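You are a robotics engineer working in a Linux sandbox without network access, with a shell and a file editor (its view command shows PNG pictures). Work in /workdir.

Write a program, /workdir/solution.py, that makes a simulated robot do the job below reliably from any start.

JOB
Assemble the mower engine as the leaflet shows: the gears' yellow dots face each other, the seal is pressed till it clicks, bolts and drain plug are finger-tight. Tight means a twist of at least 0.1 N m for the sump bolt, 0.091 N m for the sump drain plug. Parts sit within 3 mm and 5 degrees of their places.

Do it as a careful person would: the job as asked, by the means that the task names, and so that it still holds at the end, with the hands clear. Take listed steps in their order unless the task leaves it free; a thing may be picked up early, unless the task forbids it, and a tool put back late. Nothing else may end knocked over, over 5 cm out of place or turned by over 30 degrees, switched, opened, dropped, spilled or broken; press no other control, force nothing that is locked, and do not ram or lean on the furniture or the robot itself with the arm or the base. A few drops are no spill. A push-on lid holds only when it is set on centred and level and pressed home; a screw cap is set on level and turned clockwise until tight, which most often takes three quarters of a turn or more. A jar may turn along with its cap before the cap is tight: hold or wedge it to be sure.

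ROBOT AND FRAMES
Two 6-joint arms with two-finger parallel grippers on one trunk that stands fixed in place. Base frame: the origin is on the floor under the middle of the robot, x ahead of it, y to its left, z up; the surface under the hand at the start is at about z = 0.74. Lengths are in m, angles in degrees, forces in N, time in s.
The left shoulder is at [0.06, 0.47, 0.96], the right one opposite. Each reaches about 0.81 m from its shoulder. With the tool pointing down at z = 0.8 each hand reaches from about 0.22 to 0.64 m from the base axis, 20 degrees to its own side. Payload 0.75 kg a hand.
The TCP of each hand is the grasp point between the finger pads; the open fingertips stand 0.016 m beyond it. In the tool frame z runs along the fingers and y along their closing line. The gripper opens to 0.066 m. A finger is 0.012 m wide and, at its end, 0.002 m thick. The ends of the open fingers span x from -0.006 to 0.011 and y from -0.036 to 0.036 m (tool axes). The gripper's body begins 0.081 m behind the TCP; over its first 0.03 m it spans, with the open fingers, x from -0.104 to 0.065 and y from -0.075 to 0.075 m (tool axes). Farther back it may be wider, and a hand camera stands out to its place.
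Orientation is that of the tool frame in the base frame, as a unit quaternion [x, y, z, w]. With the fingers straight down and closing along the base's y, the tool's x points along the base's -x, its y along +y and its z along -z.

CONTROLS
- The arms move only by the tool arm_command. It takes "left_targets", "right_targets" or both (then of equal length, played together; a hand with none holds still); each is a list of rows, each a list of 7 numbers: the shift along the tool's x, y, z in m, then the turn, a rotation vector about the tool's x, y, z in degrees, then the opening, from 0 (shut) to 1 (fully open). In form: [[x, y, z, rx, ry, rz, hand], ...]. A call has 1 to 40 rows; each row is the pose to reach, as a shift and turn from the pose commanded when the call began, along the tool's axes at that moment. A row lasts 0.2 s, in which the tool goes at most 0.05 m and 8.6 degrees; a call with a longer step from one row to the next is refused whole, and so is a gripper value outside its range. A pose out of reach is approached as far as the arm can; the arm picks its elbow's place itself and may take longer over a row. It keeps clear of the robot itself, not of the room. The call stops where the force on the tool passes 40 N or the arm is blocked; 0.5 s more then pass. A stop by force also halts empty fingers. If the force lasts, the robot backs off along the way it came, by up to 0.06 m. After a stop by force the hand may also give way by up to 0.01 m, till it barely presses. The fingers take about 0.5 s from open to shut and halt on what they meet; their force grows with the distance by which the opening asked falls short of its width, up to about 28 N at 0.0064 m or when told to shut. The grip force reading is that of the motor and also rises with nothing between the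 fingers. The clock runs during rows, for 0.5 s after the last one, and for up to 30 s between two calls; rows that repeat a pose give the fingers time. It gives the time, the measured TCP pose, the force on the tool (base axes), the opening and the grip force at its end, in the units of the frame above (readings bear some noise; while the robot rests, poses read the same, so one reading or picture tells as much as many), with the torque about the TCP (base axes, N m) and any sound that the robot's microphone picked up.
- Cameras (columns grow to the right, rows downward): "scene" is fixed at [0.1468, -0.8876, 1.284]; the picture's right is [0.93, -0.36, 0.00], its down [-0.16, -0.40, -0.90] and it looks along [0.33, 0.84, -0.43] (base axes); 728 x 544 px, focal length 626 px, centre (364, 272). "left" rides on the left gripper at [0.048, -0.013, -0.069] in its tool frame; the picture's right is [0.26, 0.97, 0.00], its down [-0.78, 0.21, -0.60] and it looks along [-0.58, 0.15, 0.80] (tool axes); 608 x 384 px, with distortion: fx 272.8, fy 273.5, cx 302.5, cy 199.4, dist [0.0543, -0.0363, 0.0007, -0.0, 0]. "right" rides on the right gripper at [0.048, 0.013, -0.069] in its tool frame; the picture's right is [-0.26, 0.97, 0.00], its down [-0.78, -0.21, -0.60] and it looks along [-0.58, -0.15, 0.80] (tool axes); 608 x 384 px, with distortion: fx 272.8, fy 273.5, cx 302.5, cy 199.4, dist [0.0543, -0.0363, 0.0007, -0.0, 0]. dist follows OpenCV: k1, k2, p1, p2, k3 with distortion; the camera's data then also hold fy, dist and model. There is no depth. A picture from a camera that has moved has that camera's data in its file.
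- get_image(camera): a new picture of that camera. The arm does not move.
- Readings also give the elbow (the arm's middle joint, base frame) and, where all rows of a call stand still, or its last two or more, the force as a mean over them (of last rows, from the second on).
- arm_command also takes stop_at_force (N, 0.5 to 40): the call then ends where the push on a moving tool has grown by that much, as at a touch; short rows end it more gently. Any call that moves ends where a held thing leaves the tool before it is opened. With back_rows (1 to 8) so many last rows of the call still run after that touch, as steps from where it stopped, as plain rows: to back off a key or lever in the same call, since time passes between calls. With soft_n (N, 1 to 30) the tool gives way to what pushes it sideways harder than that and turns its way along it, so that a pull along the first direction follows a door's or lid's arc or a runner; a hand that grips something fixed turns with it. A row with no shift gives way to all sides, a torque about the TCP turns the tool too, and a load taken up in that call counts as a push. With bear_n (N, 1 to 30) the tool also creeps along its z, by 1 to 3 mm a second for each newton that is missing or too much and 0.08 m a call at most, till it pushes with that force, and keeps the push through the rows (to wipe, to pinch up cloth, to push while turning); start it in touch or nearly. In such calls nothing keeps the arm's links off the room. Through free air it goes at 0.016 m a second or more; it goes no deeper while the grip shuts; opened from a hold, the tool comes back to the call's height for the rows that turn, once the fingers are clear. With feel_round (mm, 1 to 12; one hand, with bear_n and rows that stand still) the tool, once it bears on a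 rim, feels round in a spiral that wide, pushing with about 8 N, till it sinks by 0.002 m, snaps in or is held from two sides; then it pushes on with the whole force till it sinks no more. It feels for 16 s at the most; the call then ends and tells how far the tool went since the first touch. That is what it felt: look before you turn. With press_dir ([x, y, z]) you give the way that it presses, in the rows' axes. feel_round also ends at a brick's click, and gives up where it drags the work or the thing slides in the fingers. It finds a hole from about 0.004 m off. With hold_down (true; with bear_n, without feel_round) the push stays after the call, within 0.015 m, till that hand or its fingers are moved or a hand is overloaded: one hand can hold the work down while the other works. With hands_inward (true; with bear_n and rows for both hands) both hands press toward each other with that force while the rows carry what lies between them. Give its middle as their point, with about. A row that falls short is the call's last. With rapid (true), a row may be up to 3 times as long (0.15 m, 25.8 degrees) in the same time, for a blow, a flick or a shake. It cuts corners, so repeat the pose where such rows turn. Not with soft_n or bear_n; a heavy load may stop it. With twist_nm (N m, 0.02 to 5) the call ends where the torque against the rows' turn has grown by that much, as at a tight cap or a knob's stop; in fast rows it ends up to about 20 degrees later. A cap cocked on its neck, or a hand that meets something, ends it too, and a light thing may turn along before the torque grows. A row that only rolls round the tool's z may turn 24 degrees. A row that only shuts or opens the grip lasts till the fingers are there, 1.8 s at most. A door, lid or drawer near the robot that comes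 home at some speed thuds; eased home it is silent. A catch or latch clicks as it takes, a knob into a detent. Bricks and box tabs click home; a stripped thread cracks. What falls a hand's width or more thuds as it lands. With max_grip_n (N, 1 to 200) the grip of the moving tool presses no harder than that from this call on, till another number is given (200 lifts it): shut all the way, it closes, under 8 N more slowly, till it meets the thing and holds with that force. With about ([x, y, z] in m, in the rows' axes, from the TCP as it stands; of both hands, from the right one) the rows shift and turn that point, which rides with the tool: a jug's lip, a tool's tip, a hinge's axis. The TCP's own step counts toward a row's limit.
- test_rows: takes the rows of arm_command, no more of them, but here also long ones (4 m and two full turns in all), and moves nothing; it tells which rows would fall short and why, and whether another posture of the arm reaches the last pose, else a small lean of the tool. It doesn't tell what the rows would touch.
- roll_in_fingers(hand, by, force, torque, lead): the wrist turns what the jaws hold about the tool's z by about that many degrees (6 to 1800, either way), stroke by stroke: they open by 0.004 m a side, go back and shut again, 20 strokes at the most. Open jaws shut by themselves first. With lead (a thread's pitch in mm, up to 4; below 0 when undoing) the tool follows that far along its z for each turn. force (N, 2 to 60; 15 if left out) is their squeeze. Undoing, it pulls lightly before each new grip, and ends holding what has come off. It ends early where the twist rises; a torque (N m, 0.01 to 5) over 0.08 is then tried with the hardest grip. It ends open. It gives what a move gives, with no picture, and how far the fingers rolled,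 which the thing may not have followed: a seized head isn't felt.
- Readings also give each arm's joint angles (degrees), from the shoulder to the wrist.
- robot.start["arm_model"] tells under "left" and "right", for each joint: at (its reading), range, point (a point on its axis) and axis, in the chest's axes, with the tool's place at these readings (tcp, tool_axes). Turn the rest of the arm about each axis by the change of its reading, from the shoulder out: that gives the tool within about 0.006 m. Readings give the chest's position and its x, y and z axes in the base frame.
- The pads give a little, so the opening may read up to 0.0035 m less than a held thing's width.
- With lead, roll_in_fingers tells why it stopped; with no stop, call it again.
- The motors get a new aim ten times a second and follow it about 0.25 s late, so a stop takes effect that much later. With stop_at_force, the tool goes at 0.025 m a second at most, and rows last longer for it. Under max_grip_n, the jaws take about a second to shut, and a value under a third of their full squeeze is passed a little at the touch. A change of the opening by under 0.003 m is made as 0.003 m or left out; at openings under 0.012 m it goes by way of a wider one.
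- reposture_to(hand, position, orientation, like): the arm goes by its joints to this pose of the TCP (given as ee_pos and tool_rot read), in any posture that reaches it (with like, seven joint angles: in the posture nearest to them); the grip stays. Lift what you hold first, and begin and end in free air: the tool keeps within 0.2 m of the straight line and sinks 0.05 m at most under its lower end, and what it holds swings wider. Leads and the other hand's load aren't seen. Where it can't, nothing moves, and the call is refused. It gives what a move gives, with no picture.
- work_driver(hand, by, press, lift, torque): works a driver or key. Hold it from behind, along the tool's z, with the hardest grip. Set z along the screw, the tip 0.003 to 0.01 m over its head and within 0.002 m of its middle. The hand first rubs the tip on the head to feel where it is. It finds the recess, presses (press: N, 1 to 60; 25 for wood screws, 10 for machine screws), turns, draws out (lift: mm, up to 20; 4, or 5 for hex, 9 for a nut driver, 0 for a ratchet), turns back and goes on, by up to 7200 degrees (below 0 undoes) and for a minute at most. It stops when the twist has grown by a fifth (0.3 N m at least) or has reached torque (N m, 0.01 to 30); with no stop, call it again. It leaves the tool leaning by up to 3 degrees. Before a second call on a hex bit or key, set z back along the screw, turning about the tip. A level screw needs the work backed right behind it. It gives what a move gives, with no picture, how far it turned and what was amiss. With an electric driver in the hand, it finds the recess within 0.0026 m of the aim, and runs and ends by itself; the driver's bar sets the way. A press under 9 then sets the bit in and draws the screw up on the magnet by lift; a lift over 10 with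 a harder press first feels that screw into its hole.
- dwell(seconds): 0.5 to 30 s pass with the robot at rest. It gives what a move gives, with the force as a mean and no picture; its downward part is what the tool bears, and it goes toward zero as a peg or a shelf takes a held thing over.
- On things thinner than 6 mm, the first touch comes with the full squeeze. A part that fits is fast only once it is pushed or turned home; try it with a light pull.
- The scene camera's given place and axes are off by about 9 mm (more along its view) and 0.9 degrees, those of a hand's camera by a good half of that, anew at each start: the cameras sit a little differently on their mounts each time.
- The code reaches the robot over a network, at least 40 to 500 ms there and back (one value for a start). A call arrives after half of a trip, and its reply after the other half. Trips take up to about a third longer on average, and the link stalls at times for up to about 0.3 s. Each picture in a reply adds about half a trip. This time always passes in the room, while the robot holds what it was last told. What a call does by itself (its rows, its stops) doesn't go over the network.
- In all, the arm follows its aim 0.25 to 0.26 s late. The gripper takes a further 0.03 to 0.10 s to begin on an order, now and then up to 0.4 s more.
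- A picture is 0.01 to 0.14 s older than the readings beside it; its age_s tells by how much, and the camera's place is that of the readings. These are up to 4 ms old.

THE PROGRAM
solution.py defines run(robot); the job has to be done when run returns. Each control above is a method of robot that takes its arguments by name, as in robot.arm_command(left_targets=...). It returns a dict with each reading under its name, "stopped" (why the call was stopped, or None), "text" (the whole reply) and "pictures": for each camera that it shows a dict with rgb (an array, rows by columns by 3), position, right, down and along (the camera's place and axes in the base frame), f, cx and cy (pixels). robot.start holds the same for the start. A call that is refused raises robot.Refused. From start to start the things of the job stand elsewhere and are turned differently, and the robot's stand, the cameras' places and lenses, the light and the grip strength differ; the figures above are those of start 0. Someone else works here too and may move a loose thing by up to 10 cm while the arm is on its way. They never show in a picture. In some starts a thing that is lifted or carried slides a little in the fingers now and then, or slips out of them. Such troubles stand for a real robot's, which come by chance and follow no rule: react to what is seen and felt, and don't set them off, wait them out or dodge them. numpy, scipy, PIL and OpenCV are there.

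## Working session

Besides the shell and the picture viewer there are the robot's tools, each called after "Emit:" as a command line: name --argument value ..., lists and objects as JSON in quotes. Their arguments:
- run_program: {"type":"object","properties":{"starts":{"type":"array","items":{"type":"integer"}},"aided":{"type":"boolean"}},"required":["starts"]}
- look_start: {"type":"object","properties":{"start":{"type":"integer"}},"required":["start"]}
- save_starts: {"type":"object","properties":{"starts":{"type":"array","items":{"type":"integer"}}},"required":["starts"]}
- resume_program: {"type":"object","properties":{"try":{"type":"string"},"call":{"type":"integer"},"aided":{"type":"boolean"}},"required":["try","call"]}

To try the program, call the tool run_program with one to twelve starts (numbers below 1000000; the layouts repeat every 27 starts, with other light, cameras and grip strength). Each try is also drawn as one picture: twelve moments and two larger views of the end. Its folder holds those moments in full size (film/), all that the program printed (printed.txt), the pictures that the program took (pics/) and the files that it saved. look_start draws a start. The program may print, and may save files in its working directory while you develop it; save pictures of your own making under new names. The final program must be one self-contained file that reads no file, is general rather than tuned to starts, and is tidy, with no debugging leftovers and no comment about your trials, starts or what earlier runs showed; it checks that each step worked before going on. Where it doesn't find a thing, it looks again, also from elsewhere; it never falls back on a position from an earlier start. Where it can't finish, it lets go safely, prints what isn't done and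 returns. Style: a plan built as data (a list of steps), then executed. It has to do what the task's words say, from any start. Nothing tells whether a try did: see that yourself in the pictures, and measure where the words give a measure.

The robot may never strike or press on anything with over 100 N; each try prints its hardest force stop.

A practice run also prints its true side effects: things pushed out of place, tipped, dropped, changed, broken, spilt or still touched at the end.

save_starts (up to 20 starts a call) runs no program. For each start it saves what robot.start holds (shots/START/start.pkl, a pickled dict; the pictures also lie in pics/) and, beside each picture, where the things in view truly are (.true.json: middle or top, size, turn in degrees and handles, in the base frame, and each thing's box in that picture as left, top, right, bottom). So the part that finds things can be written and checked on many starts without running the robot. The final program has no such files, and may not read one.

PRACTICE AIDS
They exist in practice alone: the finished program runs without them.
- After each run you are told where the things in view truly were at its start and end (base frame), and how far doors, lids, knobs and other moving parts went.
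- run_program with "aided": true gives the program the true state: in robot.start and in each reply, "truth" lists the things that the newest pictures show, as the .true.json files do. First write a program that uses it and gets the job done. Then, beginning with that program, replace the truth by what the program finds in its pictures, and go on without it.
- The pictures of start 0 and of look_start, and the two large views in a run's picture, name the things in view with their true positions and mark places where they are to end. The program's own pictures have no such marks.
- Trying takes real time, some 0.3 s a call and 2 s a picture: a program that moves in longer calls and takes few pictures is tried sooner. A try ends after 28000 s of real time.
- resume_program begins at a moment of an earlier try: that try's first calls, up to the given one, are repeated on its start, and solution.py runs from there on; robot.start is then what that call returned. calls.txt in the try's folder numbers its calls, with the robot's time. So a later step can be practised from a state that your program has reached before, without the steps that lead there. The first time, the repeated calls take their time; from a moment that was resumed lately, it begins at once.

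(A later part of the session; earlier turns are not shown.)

View /workdir/v/a1.png

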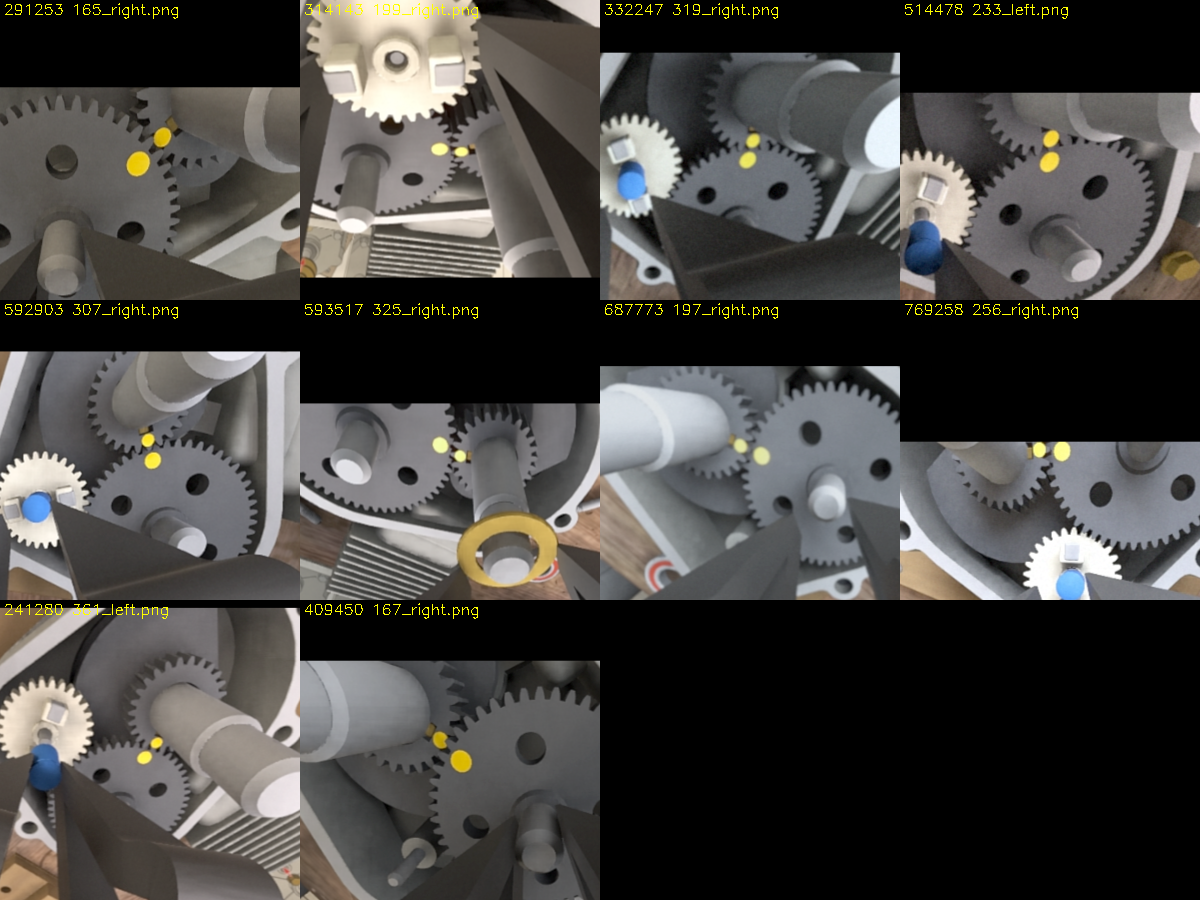

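View /workdir/v/a.png

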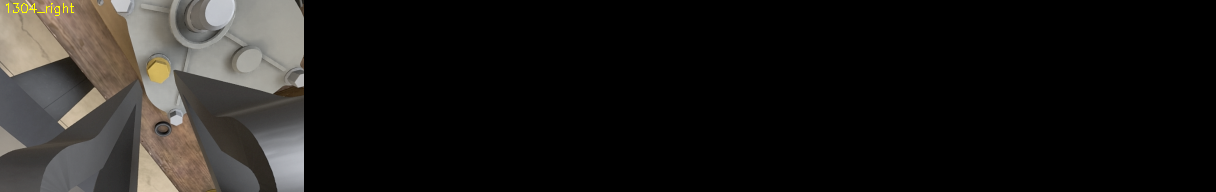

